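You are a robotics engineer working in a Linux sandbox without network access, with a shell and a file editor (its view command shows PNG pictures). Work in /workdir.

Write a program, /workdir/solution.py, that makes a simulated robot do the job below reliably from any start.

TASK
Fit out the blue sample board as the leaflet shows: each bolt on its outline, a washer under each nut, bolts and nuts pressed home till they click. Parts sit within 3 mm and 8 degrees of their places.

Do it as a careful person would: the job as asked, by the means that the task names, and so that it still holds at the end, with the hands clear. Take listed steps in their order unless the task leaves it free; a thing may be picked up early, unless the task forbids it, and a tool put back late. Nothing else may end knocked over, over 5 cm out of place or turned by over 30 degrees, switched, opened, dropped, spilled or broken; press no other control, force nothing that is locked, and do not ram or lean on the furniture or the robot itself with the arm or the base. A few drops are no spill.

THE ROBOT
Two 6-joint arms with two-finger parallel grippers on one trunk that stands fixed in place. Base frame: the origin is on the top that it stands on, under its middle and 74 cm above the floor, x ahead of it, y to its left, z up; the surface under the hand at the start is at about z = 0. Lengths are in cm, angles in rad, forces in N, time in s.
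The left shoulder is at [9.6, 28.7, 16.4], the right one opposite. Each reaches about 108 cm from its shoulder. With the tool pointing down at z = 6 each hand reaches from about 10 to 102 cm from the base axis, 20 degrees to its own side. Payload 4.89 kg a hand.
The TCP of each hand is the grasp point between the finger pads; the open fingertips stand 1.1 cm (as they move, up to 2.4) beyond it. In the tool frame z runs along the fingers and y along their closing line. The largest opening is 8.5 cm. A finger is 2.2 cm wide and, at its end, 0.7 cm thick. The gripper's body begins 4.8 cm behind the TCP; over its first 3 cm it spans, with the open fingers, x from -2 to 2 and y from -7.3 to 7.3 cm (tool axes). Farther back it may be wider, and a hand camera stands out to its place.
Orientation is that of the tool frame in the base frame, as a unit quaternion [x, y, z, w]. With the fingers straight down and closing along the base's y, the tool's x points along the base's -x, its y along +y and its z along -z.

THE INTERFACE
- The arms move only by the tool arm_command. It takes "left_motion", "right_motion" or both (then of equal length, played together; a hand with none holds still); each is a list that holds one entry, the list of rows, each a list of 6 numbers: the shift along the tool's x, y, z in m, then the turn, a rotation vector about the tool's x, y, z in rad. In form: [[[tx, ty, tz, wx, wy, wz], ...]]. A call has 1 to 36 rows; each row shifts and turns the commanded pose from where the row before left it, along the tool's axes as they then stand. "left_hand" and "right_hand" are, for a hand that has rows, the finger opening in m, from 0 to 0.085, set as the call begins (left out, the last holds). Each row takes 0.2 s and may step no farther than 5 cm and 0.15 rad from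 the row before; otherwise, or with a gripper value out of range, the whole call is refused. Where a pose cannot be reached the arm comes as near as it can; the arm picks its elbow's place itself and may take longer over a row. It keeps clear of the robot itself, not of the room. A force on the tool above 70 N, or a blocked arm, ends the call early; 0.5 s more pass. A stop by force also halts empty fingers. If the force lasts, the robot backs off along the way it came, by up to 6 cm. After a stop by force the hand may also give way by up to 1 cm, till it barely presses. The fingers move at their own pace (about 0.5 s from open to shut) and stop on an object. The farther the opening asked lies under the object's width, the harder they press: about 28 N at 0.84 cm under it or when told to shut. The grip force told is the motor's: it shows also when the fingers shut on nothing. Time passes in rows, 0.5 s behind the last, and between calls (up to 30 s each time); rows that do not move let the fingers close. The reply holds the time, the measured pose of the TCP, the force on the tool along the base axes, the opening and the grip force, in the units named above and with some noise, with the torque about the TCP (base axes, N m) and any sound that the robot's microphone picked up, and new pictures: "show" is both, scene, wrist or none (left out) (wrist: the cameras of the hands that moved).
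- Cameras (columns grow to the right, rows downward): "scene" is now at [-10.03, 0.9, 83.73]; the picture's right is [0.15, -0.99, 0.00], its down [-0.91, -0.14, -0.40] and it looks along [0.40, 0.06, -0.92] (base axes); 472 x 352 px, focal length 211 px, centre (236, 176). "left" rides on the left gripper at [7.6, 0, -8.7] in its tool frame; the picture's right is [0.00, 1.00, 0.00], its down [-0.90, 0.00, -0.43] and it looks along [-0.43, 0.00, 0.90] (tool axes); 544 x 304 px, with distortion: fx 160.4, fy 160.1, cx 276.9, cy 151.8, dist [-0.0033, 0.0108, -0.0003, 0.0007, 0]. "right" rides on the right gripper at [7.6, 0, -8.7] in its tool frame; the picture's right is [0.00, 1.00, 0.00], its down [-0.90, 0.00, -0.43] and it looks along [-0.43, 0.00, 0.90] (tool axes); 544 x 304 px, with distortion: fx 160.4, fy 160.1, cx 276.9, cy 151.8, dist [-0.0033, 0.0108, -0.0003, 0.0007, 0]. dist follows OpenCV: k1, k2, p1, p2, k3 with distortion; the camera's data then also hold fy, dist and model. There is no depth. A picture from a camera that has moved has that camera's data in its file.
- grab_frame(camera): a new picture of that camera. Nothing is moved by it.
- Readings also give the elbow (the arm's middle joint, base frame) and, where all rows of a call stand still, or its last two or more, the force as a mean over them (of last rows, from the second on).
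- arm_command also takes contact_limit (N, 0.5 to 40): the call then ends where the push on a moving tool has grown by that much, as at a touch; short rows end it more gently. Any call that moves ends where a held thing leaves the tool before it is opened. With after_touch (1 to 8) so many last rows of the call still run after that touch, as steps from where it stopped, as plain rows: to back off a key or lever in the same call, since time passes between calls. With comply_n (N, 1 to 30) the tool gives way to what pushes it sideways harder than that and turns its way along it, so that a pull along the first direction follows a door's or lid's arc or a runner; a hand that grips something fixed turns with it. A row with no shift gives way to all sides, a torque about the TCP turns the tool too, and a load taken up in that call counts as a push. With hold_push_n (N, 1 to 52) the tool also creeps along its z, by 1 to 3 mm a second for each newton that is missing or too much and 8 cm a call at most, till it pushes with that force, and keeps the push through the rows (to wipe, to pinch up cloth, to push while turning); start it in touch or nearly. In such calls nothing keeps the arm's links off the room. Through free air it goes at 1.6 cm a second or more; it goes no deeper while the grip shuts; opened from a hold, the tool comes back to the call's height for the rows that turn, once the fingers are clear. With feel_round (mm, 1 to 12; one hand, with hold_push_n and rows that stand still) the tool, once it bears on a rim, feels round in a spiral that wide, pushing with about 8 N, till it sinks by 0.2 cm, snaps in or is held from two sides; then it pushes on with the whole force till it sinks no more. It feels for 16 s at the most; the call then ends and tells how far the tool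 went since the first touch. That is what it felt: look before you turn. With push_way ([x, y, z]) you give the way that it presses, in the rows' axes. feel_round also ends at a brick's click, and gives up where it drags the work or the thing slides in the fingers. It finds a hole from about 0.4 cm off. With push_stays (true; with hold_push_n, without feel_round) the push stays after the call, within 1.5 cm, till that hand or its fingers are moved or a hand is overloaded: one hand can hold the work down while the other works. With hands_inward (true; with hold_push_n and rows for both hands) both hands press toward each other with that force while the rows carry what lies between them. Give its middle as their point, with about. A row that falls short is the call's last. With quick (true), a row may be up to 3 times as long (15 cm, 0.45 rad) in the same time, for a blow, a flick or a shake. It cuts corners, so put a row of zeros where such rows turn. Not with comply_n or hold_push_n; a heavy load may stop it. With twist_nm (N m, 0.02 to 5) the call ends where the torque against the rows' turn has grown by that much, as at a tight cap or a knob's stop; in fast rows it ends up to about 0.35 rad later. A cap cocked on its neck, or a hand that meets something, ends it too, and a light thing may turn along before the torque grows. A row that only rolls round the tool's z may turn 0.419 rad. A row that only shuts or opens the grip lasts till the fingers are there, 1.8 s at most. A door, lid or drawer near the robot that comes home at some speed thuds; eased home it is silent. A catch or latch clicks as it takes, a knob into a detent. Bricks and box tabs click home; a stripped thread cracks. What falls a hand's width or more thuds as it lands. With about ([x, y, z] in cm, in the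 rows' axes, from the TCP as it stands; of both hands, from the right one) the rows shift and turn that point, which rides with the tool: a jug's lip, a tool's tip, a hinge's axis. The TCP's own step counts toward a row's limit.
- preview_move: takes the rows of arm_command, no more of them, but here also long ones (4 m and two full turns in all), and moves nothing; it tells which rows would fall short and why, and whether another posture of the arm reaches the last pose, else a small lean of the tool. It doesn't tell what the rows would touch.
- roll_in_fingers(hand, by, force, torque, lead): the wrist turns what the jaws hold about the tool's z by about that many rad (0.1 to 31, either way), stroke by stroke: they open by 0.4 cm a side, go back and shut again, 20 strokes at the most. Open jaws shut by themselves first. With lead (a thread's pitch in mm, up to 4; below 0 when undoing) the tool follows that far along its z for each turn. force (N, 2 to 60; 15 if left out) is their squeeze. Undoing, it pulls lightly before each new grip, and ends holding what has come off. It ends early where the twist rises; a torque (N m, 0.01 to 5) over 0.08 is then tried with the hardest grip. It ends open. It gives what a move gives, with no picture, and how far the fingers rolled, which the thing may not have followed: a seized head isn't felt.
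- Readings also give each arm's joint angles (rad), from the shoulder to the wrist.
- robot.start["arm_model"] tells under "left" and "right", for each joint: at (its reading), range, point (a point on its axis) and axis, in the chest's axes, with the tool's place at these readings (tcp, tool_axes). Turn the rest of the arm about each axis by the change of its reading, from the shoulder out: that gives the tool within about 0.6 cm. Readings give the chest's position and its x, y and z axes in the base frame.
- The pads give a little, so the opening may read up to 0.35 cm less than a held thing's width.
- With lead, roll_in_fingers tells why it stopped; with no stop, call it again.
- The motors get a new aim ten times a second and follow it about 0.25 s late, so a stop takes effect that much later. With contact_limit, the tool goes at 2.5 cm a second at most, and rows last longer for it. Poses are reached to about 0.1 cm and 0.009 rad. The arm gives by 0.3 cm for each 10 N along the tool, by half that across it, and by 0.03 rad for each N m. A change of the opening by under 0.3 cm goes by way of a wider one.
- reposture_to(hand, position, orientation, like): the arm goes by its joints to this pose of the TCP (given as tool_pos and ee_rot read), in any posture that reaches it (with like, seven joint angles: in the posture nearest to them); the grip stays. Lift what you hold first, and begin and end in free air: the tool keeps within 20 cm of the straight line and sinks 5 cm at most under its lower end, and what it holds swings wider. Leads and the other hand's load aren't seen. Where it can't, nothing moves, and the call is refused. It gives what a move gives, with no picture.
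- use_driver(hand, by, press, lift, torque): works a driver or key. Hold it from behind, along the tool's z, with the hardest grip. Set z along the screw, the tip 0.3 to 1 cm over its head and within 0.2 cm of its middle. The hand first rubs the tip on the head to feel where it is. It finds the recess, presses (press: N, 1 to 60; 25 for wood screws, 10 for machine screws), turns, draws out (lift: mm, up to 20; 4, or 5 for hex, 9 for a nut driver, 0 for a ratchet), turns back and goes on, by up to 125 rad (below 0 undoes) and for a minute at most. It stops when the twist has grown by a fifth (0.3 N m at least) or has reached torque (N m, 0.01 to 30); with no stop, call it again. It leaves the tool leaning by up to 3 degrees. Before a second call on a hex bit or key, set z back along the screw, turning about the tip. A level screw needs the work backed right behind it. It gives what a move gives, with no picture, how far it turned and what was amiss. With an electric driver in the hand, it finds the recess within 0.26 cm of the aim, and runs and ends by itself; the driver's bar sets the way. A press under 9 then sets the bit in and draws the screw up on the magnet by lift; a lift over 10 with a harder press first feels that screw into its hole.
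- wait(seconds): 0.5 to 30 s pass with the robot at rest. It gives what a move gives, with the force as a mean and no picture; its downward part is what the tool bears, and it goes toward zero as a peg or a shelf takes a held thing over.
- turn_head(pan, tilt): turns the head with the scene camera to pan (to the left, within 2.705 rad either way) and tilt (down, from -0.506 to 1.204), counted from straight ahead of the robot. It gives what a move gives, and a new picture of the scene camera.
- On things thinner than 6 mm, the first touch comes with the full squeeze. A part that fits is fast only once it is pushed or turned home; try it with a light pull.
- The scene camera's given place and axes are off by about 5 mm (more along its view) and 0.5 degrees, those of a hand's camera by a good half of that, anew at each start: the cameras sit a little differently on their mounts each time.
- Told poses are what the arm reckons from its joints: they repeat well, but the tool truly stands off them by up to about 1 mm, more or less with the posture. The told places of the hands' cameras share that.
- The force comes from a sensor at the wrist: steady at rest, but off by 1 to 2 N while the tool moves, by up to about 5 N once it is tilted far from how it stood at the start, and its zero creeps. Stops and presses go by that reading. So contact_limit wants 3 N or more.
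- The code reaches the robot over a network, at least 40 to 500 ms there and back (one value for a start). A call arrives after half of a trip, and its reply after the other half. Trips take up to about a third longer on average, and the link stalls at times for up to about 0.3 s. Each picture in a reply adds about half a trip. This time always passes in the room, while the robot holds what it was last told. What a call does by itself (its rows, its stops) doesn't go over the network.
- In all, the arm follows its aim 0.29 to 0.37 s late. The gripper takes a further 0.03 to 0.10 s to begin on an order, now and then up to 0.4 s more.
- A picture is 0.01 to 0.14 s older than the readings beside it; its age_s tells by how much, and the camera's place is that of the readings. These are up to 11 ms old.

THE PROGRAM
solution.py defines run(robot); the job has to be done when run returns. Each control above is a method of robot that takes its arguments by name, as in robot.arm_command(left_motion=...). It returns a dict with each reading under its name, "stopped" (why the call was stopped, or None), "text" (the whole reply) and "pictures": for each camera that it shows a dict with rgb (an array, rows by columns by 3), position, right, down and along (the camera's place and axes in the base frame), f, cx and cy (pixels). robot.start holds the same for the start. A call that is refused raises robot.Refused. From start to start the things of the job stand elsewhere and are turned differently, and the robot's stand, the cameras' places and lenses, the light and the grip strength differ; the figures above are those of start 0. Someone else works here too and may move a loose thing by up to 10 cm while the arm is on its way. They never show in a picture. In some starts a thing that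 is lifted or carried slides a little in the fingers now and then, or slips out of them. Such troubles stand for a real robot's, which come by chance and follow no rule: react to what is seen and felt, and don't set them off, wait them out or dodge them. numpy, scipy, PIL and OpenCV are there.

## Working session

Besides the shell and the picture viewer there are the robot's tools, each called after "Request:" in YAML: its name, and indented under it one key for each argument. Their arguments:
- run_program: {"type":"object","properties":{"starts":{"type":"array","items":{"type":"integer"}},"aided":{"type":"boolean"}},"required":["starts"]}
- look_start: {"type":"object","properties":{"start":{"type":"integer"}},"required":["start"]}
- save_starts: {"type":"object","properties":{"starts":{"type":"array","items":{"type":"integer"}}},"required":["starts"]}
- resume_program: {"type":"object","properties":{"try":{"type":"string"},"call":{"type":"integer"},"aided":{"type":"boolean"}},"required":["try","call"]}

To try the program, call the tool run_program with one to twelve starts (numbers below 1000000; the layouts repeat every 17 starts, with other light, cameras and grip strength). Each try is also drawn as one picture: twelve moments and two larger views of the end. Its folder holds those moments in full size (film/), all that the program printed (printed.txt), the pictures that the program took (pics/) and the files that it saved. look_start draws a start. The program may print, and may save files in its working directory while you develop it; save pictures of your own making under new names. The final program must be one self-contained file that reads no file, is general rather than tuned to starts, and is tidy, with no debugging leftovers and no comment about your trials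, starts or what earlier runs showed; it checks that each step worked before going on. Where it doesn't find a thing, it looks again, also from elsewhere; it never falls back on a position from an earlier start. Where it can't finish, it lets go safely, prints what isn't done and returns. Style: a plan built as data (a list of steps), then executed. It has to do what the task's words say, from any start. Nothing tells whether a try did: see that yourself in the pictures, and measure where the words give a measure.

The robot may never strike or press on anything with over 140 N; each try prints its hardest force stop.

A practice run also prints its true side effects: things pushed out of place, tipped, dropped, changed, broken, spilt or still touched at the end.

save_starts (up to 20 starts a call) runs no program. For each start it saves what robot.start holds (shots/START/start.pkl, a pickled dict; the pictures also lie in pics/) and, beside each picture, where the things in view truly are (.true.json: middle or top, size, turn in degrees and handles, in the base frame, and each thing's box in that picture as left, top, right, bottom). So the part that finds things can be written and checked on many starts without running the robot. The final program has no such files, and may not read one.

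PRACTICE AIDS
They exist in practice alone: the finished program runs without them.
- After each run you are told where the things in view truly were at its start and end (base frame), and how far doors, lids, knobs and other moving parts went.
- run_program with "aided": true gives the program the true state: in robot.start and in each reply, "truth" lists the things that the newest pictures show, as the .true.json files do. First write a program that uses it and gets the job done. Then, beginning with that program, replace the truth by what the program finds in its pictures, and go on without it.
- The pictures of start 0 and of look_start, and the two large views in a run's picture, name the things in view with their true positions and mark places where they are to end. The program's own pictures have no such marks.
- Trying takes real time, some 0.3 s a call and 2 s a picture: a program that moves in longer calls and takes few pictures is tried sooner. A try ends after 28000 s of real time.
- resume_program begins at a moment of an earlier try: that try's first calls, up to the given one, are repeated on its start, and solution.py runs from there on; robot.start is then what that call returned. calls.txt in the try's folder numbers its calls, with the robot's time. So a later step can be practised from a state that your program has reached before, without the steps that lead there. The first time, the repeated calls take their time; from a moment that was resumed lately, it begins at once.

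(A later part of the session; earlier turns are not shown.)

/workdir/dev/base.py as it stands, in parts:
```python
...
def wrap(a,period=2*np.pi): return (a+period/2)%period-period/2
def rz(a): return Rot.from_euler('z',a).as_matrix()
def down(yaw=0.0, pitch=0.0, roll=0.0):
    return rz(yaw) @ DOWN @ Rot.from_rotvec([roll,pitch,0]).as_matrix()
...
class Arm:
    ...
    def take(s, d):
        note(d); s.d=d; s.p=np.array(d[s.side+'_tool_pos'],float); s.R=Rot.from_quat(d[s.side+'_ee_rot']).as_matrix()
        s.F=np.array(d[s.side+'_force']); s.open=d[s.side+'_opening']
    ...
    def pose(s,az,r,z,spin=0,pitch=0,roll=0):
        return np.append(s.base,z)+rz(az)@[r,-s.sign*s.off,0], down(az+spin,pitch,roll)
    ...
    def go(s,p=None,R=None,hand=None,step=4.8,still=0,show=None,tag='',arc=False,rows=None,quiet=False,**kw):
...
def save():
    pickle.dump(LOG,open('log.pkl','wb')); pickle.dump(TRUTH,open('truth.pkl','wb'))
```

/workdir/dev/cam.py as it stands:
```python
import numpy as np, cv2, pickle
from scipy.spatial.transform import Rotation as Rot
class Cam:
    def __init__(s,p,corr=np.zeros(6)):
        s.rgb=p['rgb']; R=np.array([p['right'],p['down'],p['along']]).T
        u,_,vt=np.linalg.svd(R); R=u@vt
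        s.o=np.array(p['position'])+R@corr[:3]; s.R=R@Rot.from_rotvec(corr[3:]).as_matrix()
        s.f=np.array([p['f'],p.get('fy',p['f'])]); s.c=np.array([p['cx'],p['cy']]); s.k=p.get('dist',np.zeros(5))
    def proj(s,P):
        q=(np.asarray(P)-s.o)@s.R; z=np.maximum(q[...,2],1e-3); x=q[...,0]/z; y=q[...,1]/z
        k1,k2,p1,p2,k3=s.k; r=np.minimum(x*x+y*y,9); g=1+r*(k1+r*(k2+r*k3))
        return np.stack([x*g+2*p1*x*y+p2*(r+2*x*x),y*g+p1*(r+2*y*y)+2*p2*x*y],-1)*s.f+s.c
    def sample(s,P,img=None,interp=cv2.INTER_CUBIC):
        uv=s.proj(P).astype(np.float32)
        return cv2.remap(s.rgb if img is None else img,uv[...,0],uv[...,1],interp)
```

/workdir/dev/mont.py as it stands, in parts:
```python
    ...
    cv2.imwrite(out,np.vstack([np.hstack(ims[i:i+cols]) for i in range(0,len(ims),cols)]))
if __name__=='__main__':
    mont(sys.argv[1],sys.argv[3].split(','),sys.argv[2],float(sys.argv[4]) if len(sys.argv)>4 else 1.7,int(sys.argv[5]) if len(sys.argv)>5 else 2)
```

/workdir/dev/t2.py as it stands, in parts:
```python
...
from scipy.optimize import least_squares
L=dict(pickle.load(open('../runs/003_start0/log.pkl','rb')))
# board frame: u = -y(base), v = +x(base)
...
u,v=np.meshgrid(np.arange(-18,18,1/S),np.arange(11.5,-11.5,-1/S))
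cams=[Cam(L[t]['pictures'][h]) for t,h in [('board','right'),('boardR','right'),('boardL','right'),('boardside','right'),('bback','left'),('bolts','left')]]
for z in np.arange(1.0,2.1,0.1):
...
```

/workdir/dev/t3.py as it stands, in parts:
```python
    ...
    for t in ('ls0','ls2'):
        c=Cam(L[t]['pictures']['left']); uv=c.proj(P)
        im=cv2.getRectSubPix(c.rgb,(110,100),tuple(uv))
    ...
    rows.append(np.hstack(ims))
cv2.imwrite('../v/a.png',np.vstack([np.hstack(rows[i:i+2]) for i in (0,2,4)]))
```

View /workdir/v/a.png

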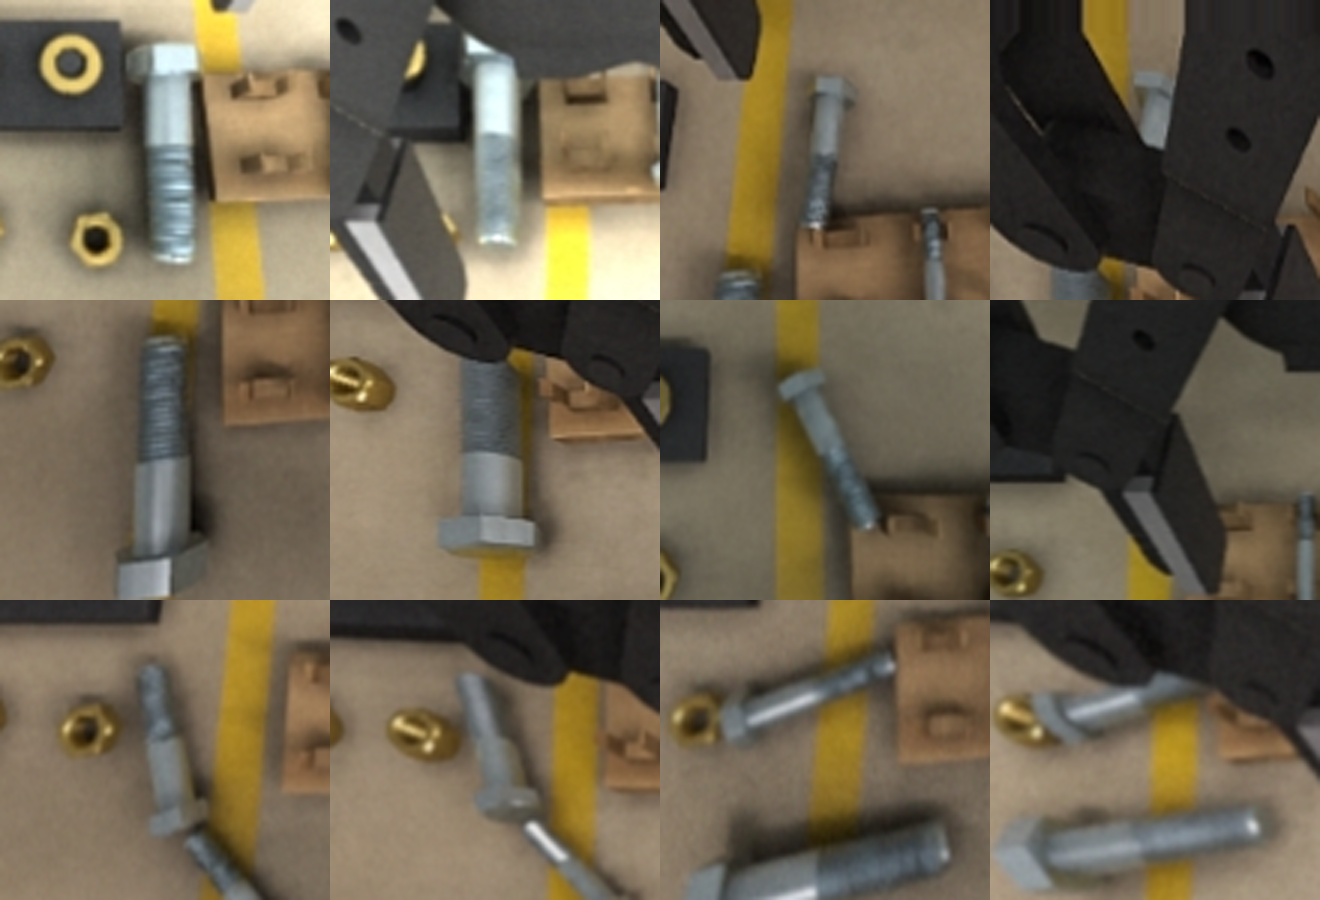

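```bash
cd /workdir/dev && cat > t4.py <<'EOF'
from cam import *
import glob
from scipy.optimize import least_squares
from scipy.ndimage import map_coordinates
OD=np.array([2.0,2.4,3.0,3.7,4.4]); AF=np.array([1.7,1.9,2.4,3.0,3.6]); D=np.array([1,1.2,1.6,2,2.4]); K=np.array([.64,.75,1,1.25,1.5]); LEN=np.array([6.64,7.25,8,9.25,10.5])
def model():
    P=[];N=[];T=[]
    def seg(a,b,n,t,step=0.4):
        m=max(2,int(np.hypot(*(np.subtract(b,a)))/step))
        for q in np.linspace(a,b,m): P.append(q);N.append(n);T.append(t)
    for i in range(5):
        u=6.3*(i-2); r=OD[i]/2+0.25
        for a in np.linspace(0,2*np.pi,int(r*20),endpoint=False):
            n=np.array([np.cos(a),np.sin(a)]); P.append([u,-5]+r*n); N.append(n); T.append(f'disc{i}')
        w=AF[i]/2+0.15
        seg((u-w+.3,-1.25),(u+w-.3,-1.25),(0,-1),f'headend{i}')
        seg((u-D[i]/2+.2,-1.2+LEN[i]),(u+D[i]/2-.2,-1.2+LEN[i]),(0,1),f'tip{i}',0.2)
        for s in (-1,1):
            seg((u+s*w,-1.0),(u+s*w,-1.3+K[i]),(s,0),f'headside{i}',0.2)
            seg((u+s*(D[i]/2+.08),K[i]),(u+s*(D[i]/2+.08),LEN[i]-2.8),(s,0),f'shank{i}')
            seg((u+s*(w-.2),-1.1+K[i]),(u+s*(w-.25),-1.1+K[i]),(0,1),f'under{i}')
    for s in (-1,1):
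        seg((-15.8,s*9.75),(15.8,s*9.75),(0,s),'Rv',.6); seg((s*16.25,-9.3),(s*16.25,9.3),(s,0),'Ru',.6)
    return np.array(P),np.array(N,float),np.array(T)
P,N,T=model(); ridge=np.array([t[0]=='R' for t in T])
def world(b,P,z=1.5):
    c,s=np.cos(b[2]),np.sin(b[2]); return np.stack([b[0]+c*P[:,0]-s*P[:,1],b[1]+s*P[:,0]+c*P[:,1],z+0*P[:,0]],1)
def measure(c,b,reach):
    X=world(b,P); uv=c.proj(X); t=c.proj(world(b,P+0.05*N[:,::-1]*[-1,1]))-uv; o=c.proj(world(b,P+0.05*N))-uv
    n=t[:,::-1]*[1,-1]; n/=np.linalg.norm(n,axis=1)[:,None]+1e-9; sc=(n*o).sum(1)/0.05; n*=np.sign(sc)[:,None]; sc=abs(sc)
    s=np.arange(-reach-2.5,reach+2.51,0.25); q=(uv[:,None]+n[:,None]*s[None,:,None]).astype(np.float32)
    im=cv2.GaussianBlur(c.rgb.astype(np.float32),(0,0),0.6)
    pr=cv2.remap(im,q[...,0],q[...,1],cv2.INTER_CUBIC); r=pr[...,0]; bl=(pr[...,2]-r)/(pr[...,2]+r+20)
    k=np.arange(10,len(s)-10)
    e=np.where(ridge[:,None],r[:,k]-(r[:,k-5]+r[:,k+5])/2,r[:,k-3]-r[:,k+3])
    j=e.argmax(1); i=np.arange(len(P)); jj=np.clip(j,2,len(k)-3)
    a,m,d=e[i,jj-2],e[i,jj],e[i,jj+2]; off=s[k[jj]]+0.5*0.5*(a-d)/np.minimum(a-2*m+d,-1e-3)
    ok=(j==jj)&np.where(ridge,(bl[i,k[jj]-10]>0.25)&(m>6)&(sc>6),(bl[i,k[jj]+10]>0.25)&(r[i,k[jj]-8]>2*r[i,k[jj]+10])&(sc>4))&(uv>6).all(1)&(uv<[538,298]).all(1)
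    return ok,uv+n*off[:,None],n,sc
if __name__=='__main__':
  res={}; out={}
  for run in sorted(glob.glob('../runs/005*/log.pkl')):
    L=pickle.load(open(run,'rb'))
    for tag,d in L:
        if tag[1]!='c': continue
        h='left' if tag[0]=='l' else 'right'; p=d['pictures'][h]
        tb=[t for t in d['truth'] if t['name'].startswith('blue')][0]; b=[*tb['centre'][:2],np.radians(tb['yaw'])]
        x=np.zeros(6)
        for reach in (7,4,2,2):
            ok,q,n,sc=measure(Cam(p,x),b,reach)
            f=lambda x:((Cam(p,x).proj(world(b,P[ok]))-q[ok])*n[ok]).sum(1)
            x=least_squares(f,x,loss='cauchy',f_scale=reach/5).x
        r=f(x); out[run,tag]=(b,x)
        print(run[12:19],tag,ok.sum(),round(np.median(abs(r)),3),np.round(x[:3],2),np.round(x[3:]*1000,1)) if '18' in run or '33' in run else 0
        for t,v,nn in zip(T[ok],-r/sc[ok],N[ok]): res.setdefault(t,[]).append((v,*nn))
  for t in sorted(res):
    a=np.array(res[t]); a=a[abs(a[:,0]-np.median(a[:,0]))<0.1]
    print(t,len(a),np.round(np.linalg.lstsq(np.c_[np.ones(len(a)),a[:,1:]],a[:,0],rcond=None)[0],3) if t[:4] in('disc',) else np.round(np.median(a[:,0]),3),end=' | ')
  pickle.dump(out,open('poses.pkl','wb'))
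EOF
python3 t4.py
```

```text
start18 lc0 339 0.229 [0.32 0.3  0.55] [ 4.8 -7.2 -6.2]
start18 lc1 347 0.179 [-0.05  0.3   0.72] [-4.1 -3.1 -7.7]
start18 lc2 418 0.224 [-0.54  0.14  0.53] [-4.7  7.  -1.3]
start18 lc3 362 0.21 [-0.19 -0.26  0.46] [-9.1  3.3 -3.6]
start18 rc0 343 0.216 [ 0.67 -0.07  0.04] [  4.1  -6.1 -11.3]
start18 rc1 370 0.211 [ 0.16 -0.54  0.02] [-10.8   6.4  -7.2]
start18 rc2 422 0.206 [-0.12 -0.08  0.09] [-2.8  9.9 -5.4]
start18 rc3 361 0.209 [0.35 0.04 0.23] [ -1.    0.9 -10.3]
start33 lc0 340 0.215 [ 0.85 -0.09 -0.47] [  4.  -12.4   6.3]
start33 lc1 373 0.155 [ 0.52  0.03 -0.23] [-4.6 -4.8  4.2]
start33 lc2 421 0.189 [-0.05 -0.05 -0.42] [-5.1  1.7 10.1]
start33 lc3 381 0.196 [ 0.04 -0.62 -0.5 ] [-10.7   5.9  12.3]
start33 rc0 318 0.194 [ 0.11 -0.46  0.2 ] [-2.1 -4.8  4.5]
start33 rc1 360 0.187 [-0.5  -0.95  0.21] [-14.3  11.3  10.3]
start33 rc2 411 0.193 [-0.71 -0.47  0.28] [-7.3  8.7  8.9]
start33 rc3 353 0.184 [-0.23 -0.38  0.45] [-11.7  -0.5   1.6]
Ru 844 -0.029 | Rv 2597 0.02 | disc0 1126 [ 0.003 -0.03   0.011] | disc1 1653 [0.002 0.004 0.007] | disc2 2080 [ 0.002  0.006 -0.001] | disc3 2216 [ 0.005 -0.001  0.003] | disc4 1985 [ 0.01  -0.011  0.007] | headend0 132 0.12 | headend1 161 0.119 | headend2 277 0.123 | headend3 340 0.125 | headend4 399 0.126 | headside0 148 0.011 | headside1 157 -0.002 | headside2 246 -0.001 | headside3 400 -0.001 | headside4 449 0.015 | shank0 671 -0.005 | shank1 1061 -0.051 | shank2 1185 -0.035 | shank3 1521 -0.039 | shank4 1440 -0.019 | tip0 80 0.006 | tip1 91 -0.014 | tip2 146 0.01 | tip3 156 0.009 | tip4 109 0.012 | under0 72 -0.147 | under1 55 -0.166 | under2 44 -0.172 | under3 60 -0.158 | under4 69 -0.183 | 
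```

```bash
cd /workdir/dev && sed -i 's/u=6.3\*(i-2); r/u=6.3*i-13; r/; s/-1.25),(u+w-.3,-1.25)/-1.37),(u+w-.3,-1.37)/; s/D\[i\]\/2+.08/D[i]\/2+.05/g; s/-1.1+K/-1.26+K/g; s/'"'Rv'/f'Rv{s}'/; s/'Ru'/f'Ru{s}'/" t4.py && python3 t4.py && cat > t5.py <<'EOF'
from t4 import *
out=pickle.load(open('poses.pkl','rb'))
# sections through the clips and pegs, median over many views
L=dict(pickle.load(open('../runs/003_start0/log.pkl','rb')))
b=[28.5,8,-np.pi/2]
def fit(p):
    x=np.zeros(6)
    for reach in (7,4,2,2):
        ok,q,n,sc=measure(Cam(p,x),b,reach)
        f=lambda x:np.r_[((Cam(p,x).proj(world(b,P[ok]))-q[ok])*n[ok]).sum(1),x[:3]*.5,x[3:]*20]
        x=least_squares(f,x,loss='cauchy',f_scale=reach/5).x
    return Cam(p,x)
cs=fit(L['boardside2']['pictures']['right']); cb=fit(L['bback']['pictures']['left']); c1=fit(L['boardside']['pictures']['right'])
L2=dict(pickle.load(open('../runs/005_start33/log.pkl','rb')))
S=44
def grid(im,x0,z1):
    im=np.ascontiguousarray(np.clip(im[...,::-1].astype(float)**0.6*10,0,255).astype(np.uint8))
    for k in range(int(np.ceil(x0)),20):
        X=int((k-x0)*S); im[::4,X:X+1]=(0,255,255); cv2.putText(im,str(k),(X+2,10),0,0.35,(0,0,255))
    for k in range(1,7):
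        Y=int((z1-k)*S); 
        if Y>=0: im[Y:Y+1,::4]=(0,255,255); cv2.putText(im,str(k),(2,Y),0,0.35,(0,0,255))
    return im
rows=[]
b2,x2=out['../runs/005_start33/log.pkl','lc1']; c2=Cam(L2['lc1']['pictures']['left'],x2)
for i in range(5):
    v,z=np.meshgrid(np.arange(-7,10,1/S),np.arange(5.8,1.2,-1/S)); u=6.3*i-13
    c,bb=(cs,b) if i==4 else (c1,b) if i<3 else (c2,b2)
    X=world(bb,np.c_[u+0*v.ravel(),v.ravel()]); X[:,2]=z.ravel(); a=grid(c.sample(X.reshape(*v.shape,3)),-7,5.8)
    X=world(bb,np.c_[u+0*v.ravel()+(D[i]/2+.35)*(-1 if i==3 else 1),v.ravel()]); X[:,2]=z.ravel(); a2=grid(c.sample(X.reshape(*v.shape,3))[:,5*S:],-2,5.8)
    uu,z=np.meshgrid(np.arange(-2.5,2.5,1/S),np.arange(5.8,1.2,-1/S))
    X=world(b,np.c_[u+uu.ravel(),0*uu.ravel()+LEN[i]-1.6]); X[:,2]=z.ravel(); e=grid(cb.sample(X.reshape(*uu.shape,3)),-2.5,5.8)
    rows.append(np.hstack([a[:,:5*S],a2,e]))
cv2.imwrite('../v/a.png',np.vstack(rows))
EOF
python3 t5.py
```

```text
start18 lc0 392 0.314 [-0.34  0.03  0.71] [-5.6  6.6 -4.8]
start18 lc1 351 0.174 [-0.06 -0.01  0.53] [-1.7 -1.6 -7.2]
start18 lc2 417 0.16 [-0.11  0.16  0.58] [-3.5  5.5 -2.5]
start18 lc3 365 0.188 [-0.23  0.14  0.61] [-7.6  3.1 -4.1]
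start18 rc0 425 0.333 [-0.   -0.13  0.22] [ 0.   7.9 -9.5]
start18 rc1 377 0.199 [ 0.12 -0.15  0.18] [-9.2  6.6 -7.6]
start18 rc2 426 0.169 [ 0.32 -0.06  0.14] [-1.5  7.8 -6.6]
start18 rc3 361 0.173 [ 0.33 -0.28  0.04] [ 1.   3.2 -9.7]
start33 lc0 404 0.302 [ 0.11 -0.32 -0.29] [-5.3  3.4  6.8]
start33 lc1 372 0.104 [ 0.47 -0.24 -0.44] [-0.9 -2.8  6.7]
start33 lc2 417 0.137 [ 0.37 -0.03 -0.37] [-2.3  0.5  9.2]
start33 lc3 386 0.137 [ 0.15 -0.17 -0.37] [-7.4  0.3  8.9]
start33 rc0 395 0.317 [-0.56 -0.47  0.4 ] [-6.   9.6  5.6]
start33 rc1 367 0.142 [-0.46 -0.51  0.35] [-11.2   8.4   8.1]
start33 rc2 408 0.131 [-0.27 -0.48  0.32] [-6.4  6.7  7.6]
start33 rc3 349 0.117 [-0.28 -0.6   0.23] [-5.4  2.2  4.9]
Ru-1 387 0.01 | Ru1 784 0.034 | Rv-1 1620 0.013 | Rv1 1460 0.082 | disc0 1038 [ 0.002 -0.004  0.012] | disc1 1614 [0.003 0.021 0.009] | disc2 2085 [ 0.     0.011 -0.   ] | disc3 2222 [ 0.005 -0.004 -0.001] | disc4 2002 [ 0.01  -0.013  0.001] | headend0 147 0.003 | headend1 176 0.01 | headend2 287 0.011 | headend3 350 0.013 | headend4 418 0.014 | headside0 124 -0.003 | headside1 148 0.003 | headside2 243 0.001 | headside3 401 0.002 | headside4 445 0.017 | shank0 557 0.003 | shank1 1034 -0.021 | shank2 1201 -0.01 | shank3 1534 -0.009 | shank4 1497 0.007 | tip0 77 -0.009 | tip1 92 -0.017 | tip2 154 -0.002 | tip3 150 -0.001 | tip4 112 -0.006 | under0 118 -0.009 | under1 79 -0.022 | under2 95 -0.038 | under3 111 -0.027 | under4 119 -0.048 | 
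```

View /workdir/v/a.png

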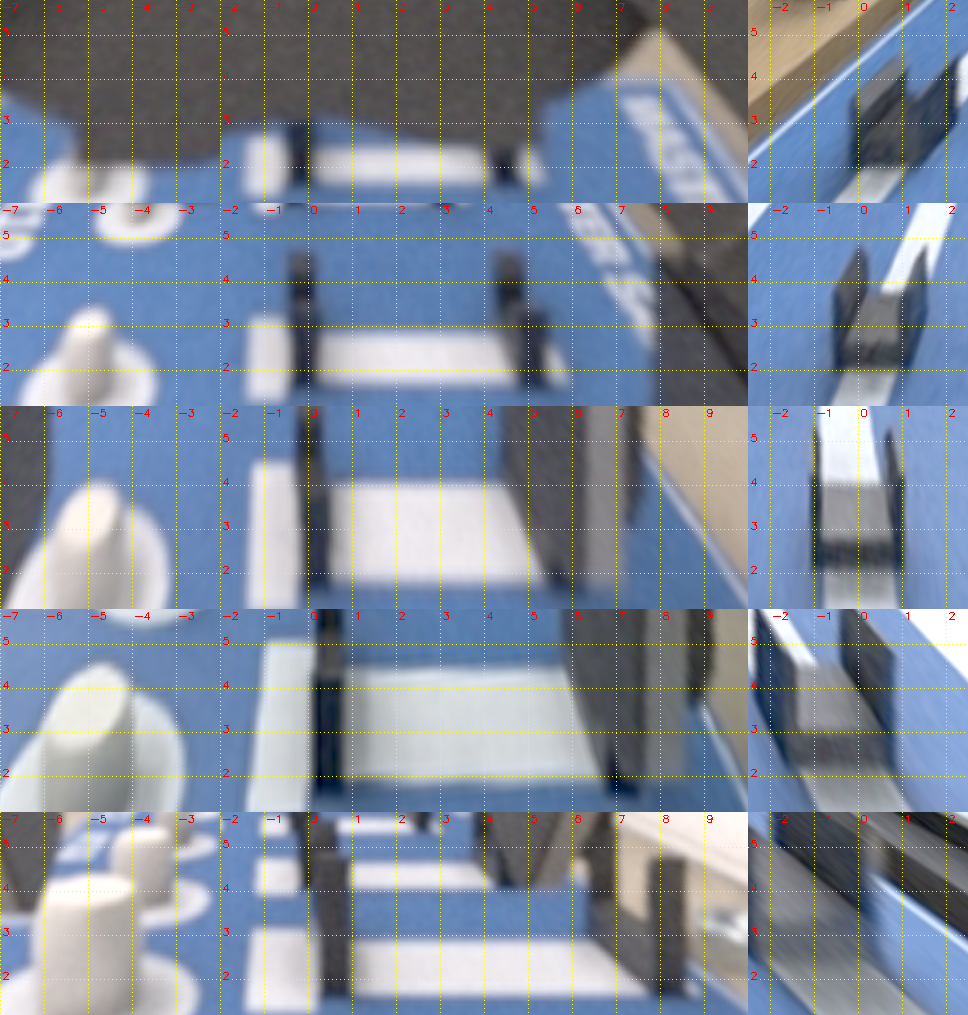

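```bash
cd /workdir && cat >> dev/base.py <<'EOF'
import builtins
_f=None
def print(*a):
    global _f
    if _f is None: _f=open('out.txt','w')
    builtins.print(*a,file=_f,flush=True)
NAMES=['ten','twelve','sixteen','twenty','twenty-four']
OD=np.array([2.0,2.4,3.0,3.7,4.4]); AF=np.array([1.7,1.9,2.4,3.0,3.6]); D=np.array([1,1.2,1.6,2,2.4]); K=np.array([.64,.75,1,1.25,1.5]); LEN=np.array([6.64,7.25,8,9.25,10.5])
WT=np.array([.2,.25,.3,.3,.4]); NH=np.array([.8,1,1.3,1.6,1.9])
def tip(w): return 2.4-(5.715-np.sqrt(5.715**2-(w/2-0.49)**2))*1.3/1.41
def T(i,k): return TRUTH[f'size {NAMES[i]} {k}']
def board(u,v):
    b=TRUTH['blue sample board']; a=np.radians(b['yaw']); return (np.array(b['centre'])+rz(a)@[u,v,0])[:2], a+np.pi/2
def P(xy,z): return np.array([xy[0],xy[1],z])
def show(i,k):
    t=T(i,k); print('   TRUE',t['name'],t['centre'],t['yaw'],t['tilt'],'board',TRUTH['blue sample board']['centre'])
EOF
cat dev/base.py > solution.py; cat >> solution.py <<'EOF'
def touch(A,xy,z0,w,tag,yaw=0):
    A.go(P(A.p,10),quiet=True); A.go(P(xy,10),down(yaw),hand=w,arc=True,quiet=True); A.go(P(xy,z0+tip(w)+0.5),down(yaw),quiet=True)
    A.go(P(xy,z0+tip(w)-0.6),down(yaw),step=0.04,contact_limit=4,tag=tag); A.go(still=3,tag='   rest')
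def bolt(A,i):
    t=T(i,'bolt'); yaw=np.radians(t['yaw']+90); c=np.array(t['centre']); g=c-0.03*LEN[i]*rz(yaw)[:,0]
    z=c[2]-0.55+tip(D[i]); R=down(yaw)
    A.go(P(A.p,12),quiet=True); A.go(P(g,12),R,hand=D[i]+1.4,arc=True,quiet=True,show='wrist',tag=f'look{i}')
    A.go(P(g,z+3),R,quiet=True,show='wrist',tag=f'pre{i}'); A.go(P(g,z),R,tag='down',contact_limit=8)
    A.go(still=3,hand=0,tag=f'grip{i}',show='wrist'); A.go(P(g,12),R,tag=f'lift{i}',show='wrist',still=2); show(i,'bolt')
    q,yaw=board(6.3*i-13,-1.3-0.12+0.47*LEN[i]); R=down(yaw)
    A.go(P(q,12),R,arc=True,quiet=True); z=1.5+AF[i]*0.6-0.55+tip(D[i])
    A.go(P(q,z+D[i]+1.2),R,tag=f'over{i}',show='wrist',still=2); show(i,'bolt')
    A.go(P(q,z-0.6),R,step=0.15,contact_limit=4,tag=f'in{i}',show='wrist'); show(i,'bolt')
    for k in range(7): A.go(rows=[[0,0,0.0015,0,0,0]],still=2,tag='  push')
    A.go(still=1,show='wrist',tag=f'pushed{i}');show(i,'bolt')
    A.go(rows=[[0,0,-0.009,0,0,0]],still=2,tag='  back')
    A.go(still=3,hand=D[i]+1,tag='open'); A.go(P(q,12),R,show='wrist',tag=f'done{i}'); show(i,'bolt')
def ring(A,i,kind):
    t=T(i,kind); c=np.array(t['centre']); w=OD[i] if kind=='washer' else AF[i]; k0=kind[0]
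    yaw=np.radians(t['yaw']+180) if kind=='washer' else wrap(np.radians(t['yaw']+90),np.pi/3)
    below=0.3 if kind=='washer' else -0.15; foot=t['foot_top_z'][0]
    z=foot-below+tip(w); R=down(yaw)
    A.go(P(A.p,11),quiet=True); A.go(P(c,11),R,hand=w+1.2,arc=True,quiet=True,show='wrist',tag=f'{k0}look{i}')
    A.go(P(c,z+2.5),R,quiet=True,show='wrist',tag=f'{k0}pre{i}'); A.go(P(c,z),R,tag='down',contact_limit=8)
    A.go(still=3,hand=0,tag=f'{k0}grip{i}',show='wrist'); A.go(P(c,11),R,quiet=True)
    q,yaw=board(6.3*i-13,-5); R=down(yaw)
    A.go(P(q,11),R,arc=True,quiet=True); z=1.5+(WT[i] if kind=='nut' else 0)-below+tip(w)
    A.go(P(q,z+3.3),R,quiet=True); A.go(P(q,z+3.2),R,tag=f'{k0}over{i}',show='wrist',still=2); show(i,kind)
    A.go(P(q,z-0.3),R,step=0.12,contact_limit=4,tag=f'{k0}in{i}',show='wrist'); show(i,kind)
    print('   above seat',A.p[2]-z)
    if A.p[2]-z>0.8: A.go(rows=[],still=3,hold_push_n=8,feel_round=4,tag='feel',show='wrist'); show(i,kind)
    if kind=='nut':
        for k in range(7): A.go(rows=[[0,0,0.0015,0,0,0]],still=2,tag='  push')
        A.go(rows=[[0,0,-0.009,0,0,0]],still=2,tag='  back')
    A.go(still=3,hand=w+.6,tag='open'); A.go(P(q,11),R,show='wrist',tag=f'{k0}done{i}'); show(i,kind)
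def run(robot):
    L=Arm(robot,'left'); R=Arm(robot,'right')
    try:
        for A in (L,R):
            A.go([A.p[0],A.p[1],36],quiet=True)
            A.go(*A.pose(A.sign*0.6,34,36),arc=True,quiet=True,show='both')
        L.go(*L.pose(-0.3,34,14),arc=True,quiet=True)
        for w in (0,2,4,6): touch(L,(19,12),0,w,f'table w{w} model {tip(w):.2f}',-2.5)
        touch(L,board(-3,-8)[0],1.5,0,'boardtop')
        touch(L,board(-13,-5)[0],2.8,0,'peg0'); touch(L,board(12.2,-5)[0],4.0,0,'peg4')
        touch(L,board(12.2,8.3)[0],2.6,0,'saddle4')
        bolt(L,3); bolt(L,0)
        L.go(*L.pose(1.0,34,36),arc=True,quiet=True)
        R.take(robot.wait(seconds=0.5)); R.go(*R.pose(0,34,14),arc=True,quiet=True)
        for i in (0,4): ring(R,i,'washer')
        for i in (0,4): ring(R,i,'nut')
    finally: save()
EOF
```

```text
(no output)
```

Request:
run_program:
  starts: [3]
  aided: true

```text
start 3: the program ran to its end; ended at 327 s after 155 calls; force stops 0; side effects: none; picture: runs/006_start3/film.png
truly, at the start (base frame, cm): blue sample board middle [33.5, 3.0, 2.7], turned -90.0 degrees; size ten washer middle [37.9, -36.3, 2.7], turned -79.0 degrees; size twelve washer middle [36.0, -26.9, 2.7], turned -79.0 degrees; size sixteen washer middle [38.8, -41.0, 2.8], turned -79.0 degrees; size twenty washer middle [35.1, -22.1, 2.8], turned -79.0 degrees; size twenty-four washer middle [37.0, -31.6, 2.8], turned -79.0 degrees; size ten nut middle [46.9, -22.6, 0.4], turned 129.0 degrees; size ten bolt middle [35.5, 40.1, 2.3], turned -90.0 degrees; size twelve bolt middle [29.9, 21.7, 0.8], turned -96.0 degrees; size sixteen nut middle [56.4, -23.9, 0.7], turned 65.0 degrees; size sixteen bolt middle [41.1, 46.9, 1.0], turned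 180.0 degrees; size twenty nut middle [15.2, -3.5, 0.8], turned -127.0 degrees; size twenty bolt middle [46.3, 30.7, 1.3], turned -88.0 degrees; size twenty-four nut middle [17.0, -18.7, 1.0], turned -112.0 degrees; leaflet middle [61.4, 3.0, 13.3], turned -90.0 degrees; washer board middle [37.0, -31.6, 1.6], turned -79.0 degrees
truly, at the end (base frame, cm): blue sample board middle [33.4, 3.2, 2.7], turned -90.0 degrees; size ten washer middle [28.4, 15.9, 2.2], turned -180.0 degrees; size twelve washer middle [36.0, -26.9, 2.7], turned -79.0 degrees; size sixteen washer middle [38.8, -41.0, 2.8], turned -79.0 degrees; size twenty washer middle [35.1, -22.1, 2.8], turned -79.0 degrees; size twenty-four washer middle [28.3, -8.9, 2.3], turned -180.0 degrees; size ten nut middle [28.4, 15.9, 2.7], turned 150.0 degrees; size ten bolt middle [35.3, 15.9, 3.3], turned -90.0 degrees; size twelve nut middle [28.6, -19.5, 0.5], turned 75.0 degrees; size twelve bolt middle [29.9, 21.7, 0.8], turned -96.0 degrees; size sixteen nut middle [56.4, -23.9, 0.7], turned 65.0 degrees; size sixteen bolt middle [41.1, 46.9, 1.0], turned 180.0 degrees; size twenty nut middle [15.2, -3.5, 0.8], turned -127.0 degrees; size twenty bolt middle [36.6, -2.6, 4.0], turned -90.0 degrees; size twenty-four nut middle [28.4, -8.9, 3.5], turned -90.0 degrees; size twenty-four bolt middle [27.1, 44.0, 1.7], turned 171.0 degrees
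```

```bash
cd /workdir; cut -c1-260 runs/006_start3/out.txt | sed 's/  */ /g'
```

```text
table w0 model 2.38 l t 22.8 at [18.97 11.99 2.43] err [-0.03 -0.01 0.65] F [0.1, -0.3, 0.8] open 0.0 35.5 ["stopped in row 14 (left hand): the force on the tool changed by as much as was asked; the commanded pose now lies on the row's line, as far along as 
 rest l t 24.6 at [18.97 11.99 2.43] err [0. 0. 0.] F [-0.1, -0.1, 0.5] open 0.0 35.2 
table w2 model 2.38 l t 33.5 at [19.01 12.01 2.46] err [0.01 0.01 0.68] F [0.3, 0.3, 1.0] open 2.0 0.1 ["stopped in row 16 (left hand): the force on the tool changed by as much as was asked; the commanded pose now lies on the row's line, as far along as the t
 rest l t 35.2 at [19.01 12.01 2.46] err [0. 0. 0.] F [0.1, 0.1, 0.7] open 2.0 0.0 
table w4 model 2.21 l t 43.3 at [19. 11.93 2.28] err [ 0. -0.07 0.67] F [0.4, -0.2, 0.5] open 4.0 0.0 ["stopped in row 15 (left hand): the force on the tool changed by as much as was asked; the commanded pose now lies on the row's line, as far along as t
 rest l t 45.1 at [19. 11.93 2.28] err [0. 0. 0.] F [0.5, -0.1, 0.7] open 4.0 0.1 
table w6 model 1.86 l t 53.5 at [19.01 12.02 1.91] err [0.01 0.02 0.65] F [-0.1, 0.2, 0.9] open 6.0 0.1 ["stopped in row 17 (left hand): the force on the tool changed by as much as was asked; the commanded pose now lies on the row's line, as far along as the 
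 rest l t 55.3 at [19.01 12.02 1.92] err [0. 0. 0.01] F [0.0, 0.0, 0.6] open 6.0 0.0 
boardtop l t 64.6 at [25.57 6.02 4.51] err [0.07 0.02 1.23] F [0.2, -0.4, 0.7] open 0.0 24.4 ["stopped in row 5 (left hand): the force on the tool changed by as much as was asked; the commanded pose now lies on the row's line, as far along as the tool got"]
 rest l t 66.5 at [25.57 6.02 4.51] err [0. 0. 0.] F [0.2, -0.2, 0.1] open 0.0 23.9 
peg0 l t 72.7 at [28.55 16.05 5.74] err [0.05 0.05 1.16] F [0.2, 0.1, 0.6] open 0.0 24.4 ["stopped in row 5 (left hand): the force on the tool changed by as much as was asked; the commanded pose now lies on the row's line, as far along as the tool got"]
 rest l t 74.5 at [28.55 16.05 5.74] err [0. 0. 0.] F [0.1, 0.2, 0.4] open 0.0 24.0 
peg4 l t 81.3 at [28.56 -9.09 7.02] err [0.06 0.11 1.24] F [0.2, 0.2, 1.7] open 0.0 24.2 ["stopped in row 3 (left hand): the force on the tool changed by as much as was asked; the commanded pose now lies on the row's line, as far along as the tool got"]
 rest l t 83.1 at [28.56 -9.09 7.02] err [0. 0. 0.] F [0.5, 0.2, 0.9] open 0.0 25.0 
saddle4 l t 88.9 at [41.85 -9.16 6.46] err [0.05 0.04 2.08] F [-0.5, 0.4, 2.0] open 0.0 33.7 ["stopped in row 4 (left hand): the force on the tool changed by as much as was asked; the commanded pose now lies on the row's line, as far along as the tool got"]
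 rest l t 90.7 at [41.85 -9.16 6.46] err [0. 0. 0.] F [-0.1, 0.2, 0.7] open 0.0 33.9 
down l t 99.9 at [46.08 30.71 3.18] err [0.06 0.02 0.05] F [0.3, -0.4, 0.5] open 3.4 0.0 
grip3 l t 101.9 at [46.07 30.7 3.18] err [-0.01 -0.01 0. ] F [-0.6, -0.5, 0.7] open 1.95 44.2 
lift3 l t 103.8 at [46. 30.69 11.94] err [-0.02 -0. -0.06] F [0.6, -0.2, -2.7] open 1.95 43.4 
 TRUE size twenty bolt [46.3, 30.8, 10.0] -86.0 30 board [33.5, 3.0, 2.7]
over3 l t 108.9 at [36.45 -2.89 8.32] err [ 0.02 0.01 -0.01] F [0.3, -0.1, -2.2] open 1.95 44.2 
 TRUE size twenty bolt [36.8, -2.8, 6.4] -88.0 31 board [33.5, 3.0, 2.7]
in3 l t 113.3 at [36.44 -2.94 6.2 ] err [ 0.01 -0.04 1.67] F [0.1, -0.4, -2.3] open 1.93 43.7 ["stopped in row 17 (left hand): the force on the tool changed by as much as was asked; the commanded pose now lies on the row's line, as far along as the tool got"
 TRUE size twenty bolt [36.8, -2.9, 4.3] -88.0 31 board [33.5, 3.0, 2.7]
 push l t 115.0 at [36.43 -2.95 6.18] err [-0.01 -0.01 -0.02] F [-0.5, -0.1, 1.7] open 1.93 44.3 
 push l t 116.6 at [36.43 -2.93 6.16] err [ 0. 0.02 -0.02] F [-0.9, -2.6, 4.7] open 1.93 44.0 
 push l t 118.2 at [36.39 -2.95 6.04] err [-0.04 -0.02 -0.12] F [-1.6, 0.0, 5.2] open 1.93 44.1 
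 push l t 119.8 at [36.39 -2.96 6.03] err [ 0. -0.01 -0.01] F [-2.1, 1.1, 8.0] open 1.93 44.1 ['heard: snap']
 push l t 121.4 at [36.39 -2.96 6.03] err [0. 0. 0.] F [-2.6, 1.7, 12.5] open 1.93 44.3 
 push l t 123.0 at [36.4 -2.96 6.02] err [ 0.01 0. -0.01] F [-2.4, -1.3, 13.6] open 1.93 43.7 
 push l t 124.6 at [36.4 -2.96 6.01] err [ 0. 0. -0.01] F [-2.8, 0.4, 19.7] open 1.93 43.9 
pushed3 l t 126.0 at [36.4 -2.96 6.01] err [0. 0. 0.] F [-4.3, 1.3, 21.7] open 1.93 43.9 
 TRUE size twenty bolt [36.8, -2.9, 4.1] -89.0 31 board [33.5, 3.0, 2.7]
 back l t 127.7 at [36.37 -2.92 6.01] err [-0.03 0.04 0. ] F [1.4, -4.2, -4.1] open 1.93 43.5 
open l t 129.7 at [36.47 -2.9 6.09] err [0.1 0.02 0.08] F [0.2, -0.1, 0.0] open 3.05 0.1 ['heard: pop']
done3 l t 131.1 at [36.47 -2.88 11.97] err [ 0.04 0.02 -0.03] F [0.1, -0.1, -0.5] open 3.05 0.1 
 TRUE size twenty bolt [36.7, -2.8, 4.0] -90.0 34 board [33.5, 3.0, 2.7]
down l t 140.8 at [35.35 40.14 4.15] err [0.05 0.04 0. ] F [0.7, 0.1, 0.4] open 2.35 0.0 
grip0 l t 142.8 at [35.35 40.15 4.16] err [0. 0.01 0.01] F [0.3, 0.0, 0.8] open 0.95 43.8 
lift0 l t 144.8 at [35.27 40.12 12.02] err [-0.03 0.02 0.02] F [-0.1, 0.1, -1.3] open 0.95 43.5 
 TRUE size ten bolt [35.3, 40.2, 10.2] -90.0 10 board [33.5, 3.0, 2.7]
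over0 l t 149.6 at [35.19 16.02 6.58] err [-0.01 0.02 0.01] F [0.2, 0.2, -0.2] open 0.93 43.6 
 TRUE size ten bolt [35.3, 16.1, 4.7] -90.0 10 board [33.5, 3.0, 2.7]
in0 l t 152.2 at [35.21 16. 5.9 ] err [0.01 0. 2.13] F [0.4, -1.8, 0.3] open 0.93 43.6 ["stopped in row 8 (left hand): the force on the tool changed by as much as was asked; the commanded pose now lies on the row's line, as far along as the tool got"]
 TRUE size ten bolt [35.4, 16.1, 4.1] -90.0 10 board [33.5, 3.0, 2.7]
 push l t 153.9 at [35.23 16. 5.88] err [ 0.02 0. -0.02] F [-0.2, -4.2, 4.0] open 0.93 43.5 
 push l t 155.5 at [35.29 15.95 5.78] err [ 0.06 -0.05 -0.1 ] F [-0.4, -5.0, 5.4] open 0.93 43.4 
 push l t 157.1 at [35.31 15.88 5.69] err [ 0.02 -0.07 -0.09] F [-1.6, -6.8, 7.2] open 0.93 43.3 
 push l t 158.6 at [35.27 15.85 5.63] err [-0.04 -0.03 -0.06] F [1.1, -7.5, 8.1] open 0.93 43.5 
 push l t 160.2 at [35.31 15.74 5.42] err [ 0.04 -0.11 -0.21] F [0.1, -9.7, 7.5] open 0.93 43.6 
 push l t 161.8 at [35.2 15.82 5.12] err [-0.11 0.08 -0.3 ] F [-1.0, -8.7, 2.4] open 0.95 43.8 ['heard: snap']
 push l t 163.4 at [35.22 15.81 5.12] err [ 0.02 -0.01 0. ] F [-0.6, -7.0, 7.7] open 0.95 43.8 
pushed0 l t 164.8 at [35.22 15.81 5.12] err [0. 0. 0.] F [-0.6, -7.1, 7.8] open 0.95 44.1 
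 TRUE size ten bolt [35.4, 15.9, 3.3] -90.0 10 board [33.5, 3.2, 2.7]
 back l t 166.5 at [35.21 16.03 5.73] err [-0.01 0.22 0.61] F [0.4, 0.4, -1.1] open 0.95 43.5 ['heard: pop']
open l t 168.5 at [35.21 16.02 5.73] err [ 0. -0.01 0. ] F [0.1, 0.1, -0.5] open 2.0 0.0 
done0 l t 169.9 at [35.22 16.03 11.99] err [ 0.02 0.03 -0.01] F [0.2, 0.0, -0.7] open 2.0 0.1 
 TRUE size ten bolt [35.3, 16.0, 3.3] -90.0 11 board [33.4, 3.3, 2.7]
down r t 186.6 at [ 37.86 -36.32 4.75] err [-0.04 -0.02 0.07] F [0.0, -0.2, 0.7] open 3.2 0.2 
wgrip0 r t 188.6 at [ 37.85 -36.32 4.74] err [-0.01 0. -0.01] F [0.0, -0.2, 1.0] open 2.0 44.4 
wover0 r t 198.2 at [28.44 16.32 6.71] err [ 0.04 0.02 -0.07] F [-0.7, -0.3, 0.6] open 2.0 44.0 
 TRUE size ten washer [28.5, 16.3, 4.8] -180.0 0 board [33.4, 3.3, 2.7]
win0 r t 201.9 at [28.43 16.25 5.41] err [ 0.03 -0.05 2.13] F [0.0, -0.3, 1.3] open 2.0 43.5 ["stopped in row 14 (right hand): the force on the tool changed by as much as was asked; the commanded pose now lies on the row's line, as far along as the tool got"
 TRUE size ten washer [28.6, 16.2, 3.4] -180.0 0 board [33.4, 3.3, 2.7]
 above seat 1.8310225594263816
feel r t 207.5 at [28.31 15.93 4.49] err [-0.12 -0.32 -0.92] F [0.7, 0.1, 1.6] open 2.0 43.8 ['the right tool went since the first touch: [-0.14, -0.32, -0.92]', 'stopped in row 3 (right hand): it sank and bears again, or is held from two sides; the commanded
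 TRUE size ten washer [28.4, 15.9, 2.5] -180.0 0 board [33.4, 3.3, 2.7]
open r t 209.7 at [28.31 15.93 4.48] err [ 0. 0. -0.01] F [-0.1, -0.4, 0.3] open 2.65 0.0 
wdone0 r t 211.1 at [28.36 16.32 11. ] err [-0.04 0.02 0. ] F [-0.6, -0.9, 0.1] open 2.65 0.1 
 TRUE size ten washer [28.4, 15.9, 2.2] -180.0 0 board [33.4, 3.3, 2.7]
down r t 220.9 at [ 36.99 -31.57 4.45] err [-0.01 0.03 -0.01] F [0.1, -0.4, 0.5] open 5.65 0.1 
wgrip4 r t 222.9 at [ 36.98 -31.57 4.46] err [-0.01 0. 0.01] F [-0.1, 0.1, 0.3] open 4.4 43.3 
wover4 r t 230.8 at [28.5 -8.89 6.51] err [ 0.1 0.01 -0.05] F [0.0, -0.4, -0.2] open 4.4 43.4 
 TRUE size twenty-four washer [28.6, -8.9, 4.9] -179.0 0 board [33.4, 3.3, 2.7]
win4 r t 236.1 at [28.45 -8.88 4.29] err [0.05 0.02 1.23] F [0.0, -0.5, 0.6] open 4.4 43.2 ["stopped in row 21 (right hand): the force on the tool changed by as much as was asked; the commanded pose now lies on the row's line, as far along as the tool got"]
 TRUE size twenty-four washer [28.5, -8.9, 2.6] -179.0 0 board [33.4, 3.3, 2.7]
 above seat 0.9313983089614686
feel r t 241.4 at [28.38 -8.83 4.3 ] err [-0.07 0.05 0.01] F [0.0, -1.3, 0.8] open 4.4 43.2 ['the right tool went since the first touch: [-0.05, 0.09, 0.02]', 'stopped in row 3 (right hand): it sank and bears again, or is held from two sides; the commanded 
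 TRUE size twenty-four washer [28.4, -8.8, 2.7] -180.0 0 board [33.4, 3.2, 2.7]
open r t 243.5 at [28.38 -8.83 4.3 ] err [0. 0. 0.] F [-0.4, -0.7, 0.3] open 5.05 0.0 
wdone4 r t 244.9 at [28.39 -8.89 11. ] err [-0.01 0.01 0. ] F [0.1, -0.8, -0.2] open 5.05 0.0 
 TRUE size twenty-four washer [28.4, -8.9, 2.3] -180.0 0 board [33.4, 3.2, 2.7]
down r t 252.5 at [ 46.91 -22.6 2.54] err [0.01 0. 0. ] F [-0.4, -0.5, 0.7] open 2.95 0.1 
ngrip0 r t 254.6 at [ 46.91 -22.62 2.56] err [ 0. -0.02 0.02] F [0.2, -0.5, 0.6] open 1.68 43.6 
nover0 r t 262.9 at [28.42 16.24 7.43] err [ 0.02 0.04 -0.01] F [0.1, -0.5, 0.5] open 1.68 44.1 
 TRUE size ten nut [28.4, 16.2, 5.3] 150.0 0 board [33.4, 3.2, 2.7]
nin0 r t 267.4 at [28.38 16.08 5.64] err [-0.02 -0.12 1.7 ] F [-0.5, -2.0, 0.1] open 1.68 43.7 ["stopped in row 18 (right hand): the force on the tool changed by as much as was asked; the commanded pose now lies on the row's line, as far along as the tool go
 TRUE size ten nut [28.4, 16.1, 3.5] 150.0 0 board [33.4, 3.2, 2.7]
 above seat 1.4004644034245102
feel r t 270.5 at [28.42 15.96 4.88] err [ 0.04 -0.12 -0.76] F [0.5, -1.2, 1.2] open 1.68 43.4 ['the right tool went since the first touch: [-0.02, -0.17, -0.72]', 'heard: snap', 'stopped in row 3 (right hand): it sank and bears again, or is held from two sid
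 TRUE size ten nut [28.4, 15.9, 2.7] 150.0 0 board [33.4, 3.2, 2.7]
 push r t 272.2 at [28.42 15.96 4.88] err [0. 0. 0.] F [-0.2, -1.3, 2.8] open 1.68 44.3 
 push r t 273.9 at [28.42 15.96 4.88] err [0. 0. 0.] F [-1.1, -2.4, 7.8] open 1.68 43.6 
 push r t 275.4 at [28.42 15.96 4.88] err [0. 0. 0.] F [-1.4, -3.2, 10.0] open 1.68 43.9 
 push r t 277.1 at [28.42 15.96 4.88] err [0. 0. 0.] F [-2.3, -4.3, 14.9] open 1.68 44.0 
 push r t 278.7 at [28.42 15.96 4.88] err [0. 0. 0.] F [-2.6, -4.8, 17.0] open 1.68 43.6 
 push r t 280.3 at [28.42 15.96 4.88] err [0. 0. 0.] F [-3.5, -6.7, 22.0] open 1.68 44.3 
 push r t 281.9 at [28.42 15.96 4.88] err [0. 0. 0.] F [-4.2, -7.3, 24.4] open 1.68 43.8 
 back r t 283.4 at [28.42 15.96 4.88] err [0. 0. 0.] F [-0.3, -1.0, 2.7] open 1.68 43.9 
open r t 285.5 at [28.39 15.96 4.75] err [-0.03 0. -0.13] F [-0.3, -0.1, 0.2] open 2.33 0.0 
ndone0 r t 286.9 at [28.37 16.16 10.99] err [-0.03 -0.04 -0.01] F [-0.4, -0.3, -0.3] open 2.33 0.1 
 TRUE size ten nut [28.4, 15.9, 2.7] 150.0 0 board [33.4, 3.3, 2.7]
down r t 295.5 at [ 17.01 -18.67 2.4 ] err [ 0.01 0.03 -0.01] F [-0.5, -0.4, 0.6] open 4.8 0.1 
ngrip4 r t 297.5 at [ 17. -18.68 2.4 ] err [-0.01 -0.01 0. ] F [-0.2, -0.6, -0.1] open 3.6 43.0 
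nover4 r t 303.8 at [28.39 -8.83 7.41] err [-0.01 0.07 -0.1 ] F [0.3, -0.2, -1.0] open 3.6 43.5 
 TRUE size twenty-four nut [28.4, -8.8, 6.0] -90.0 0 board [33.4, 3.3, 2.7]
nin4 r t 309.5 at [28.37 -8.86 4.95] err [-0.03 0.04 0.94] F [-1.0, -0.9, 0.7] open 3.6 43.3 ["stopped in row 24 (right hand): the force on the tool changed by as much as was asked; the commanded pose now lies on the row's line, as far along as the tool got
 TRUE size twenty-four nut [28.4, -8.9, 3.5] -90.0 0 board [33.4, 3.2, 2.7]
 above seat 0.6402946542512291
 push r t 311.2 at [28.38 -8.85 4.9 ] err [ 0.01 0.01 -0.05] F [-0.7, -0.5, 1.7] open 3.6 43.3 
 push r t 312.9 at [28.35 -8.86 4.91] err [-0.03 -0.01 0.01] F [-2.2, -2.0, 6.5] open 3.6 43.7 ['heard: snap']
 push r t 314.5 at [28.35 -8.86 4.91] err [0. 0. 0.] F [-2.4, -2.2, 9.2] open 3.6 43.4 
 push r t 316.1 at [28.35 -8.85 4.91] err [0. 0.01 0. ] F [-3.4, -3.4, 15.0] open 3.6 43.6 
 push r t 317.7 at [28.35 -8.85 4.91] err [0. 0. 0.] F [-4.2, -4.1, 17.9] open 3.6 43.7 
 push r t 319.3 at [28.35 -8.85 4.91] err [0. 0. 0.] F [-5.1, -5.0, 23.4] open 3.6 43.6 
 push r t 320.9 at [28.35 -8.85 4.91] err [0. 0. 0.] F [-6.2, -5.4, 26.6] open 3.6 44.1 
 back r t 322.5 at [28.35 -8.85 4.91] err [0. 0. 0.] F [-0.8, -1.1, 3.4] open 3.6 44.4 
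open r t 325.0 at [28.35 -8.85 4.91] err [0. 0. 0.] F [-0.1, -0.3, 0.1] open 4.25 0.1 
ndone4 r t 326.5 at [28.44 -8.93 10.94] err [ 0.04 -0.03 -0.06] F [-0.6, 0.0, 0.0] open 4.25 0.1 
 TRUE size twenty-four nut [28.4, -8.9, 3.5] -90.0 0 board [33.4, 3.2, 2.7]
```

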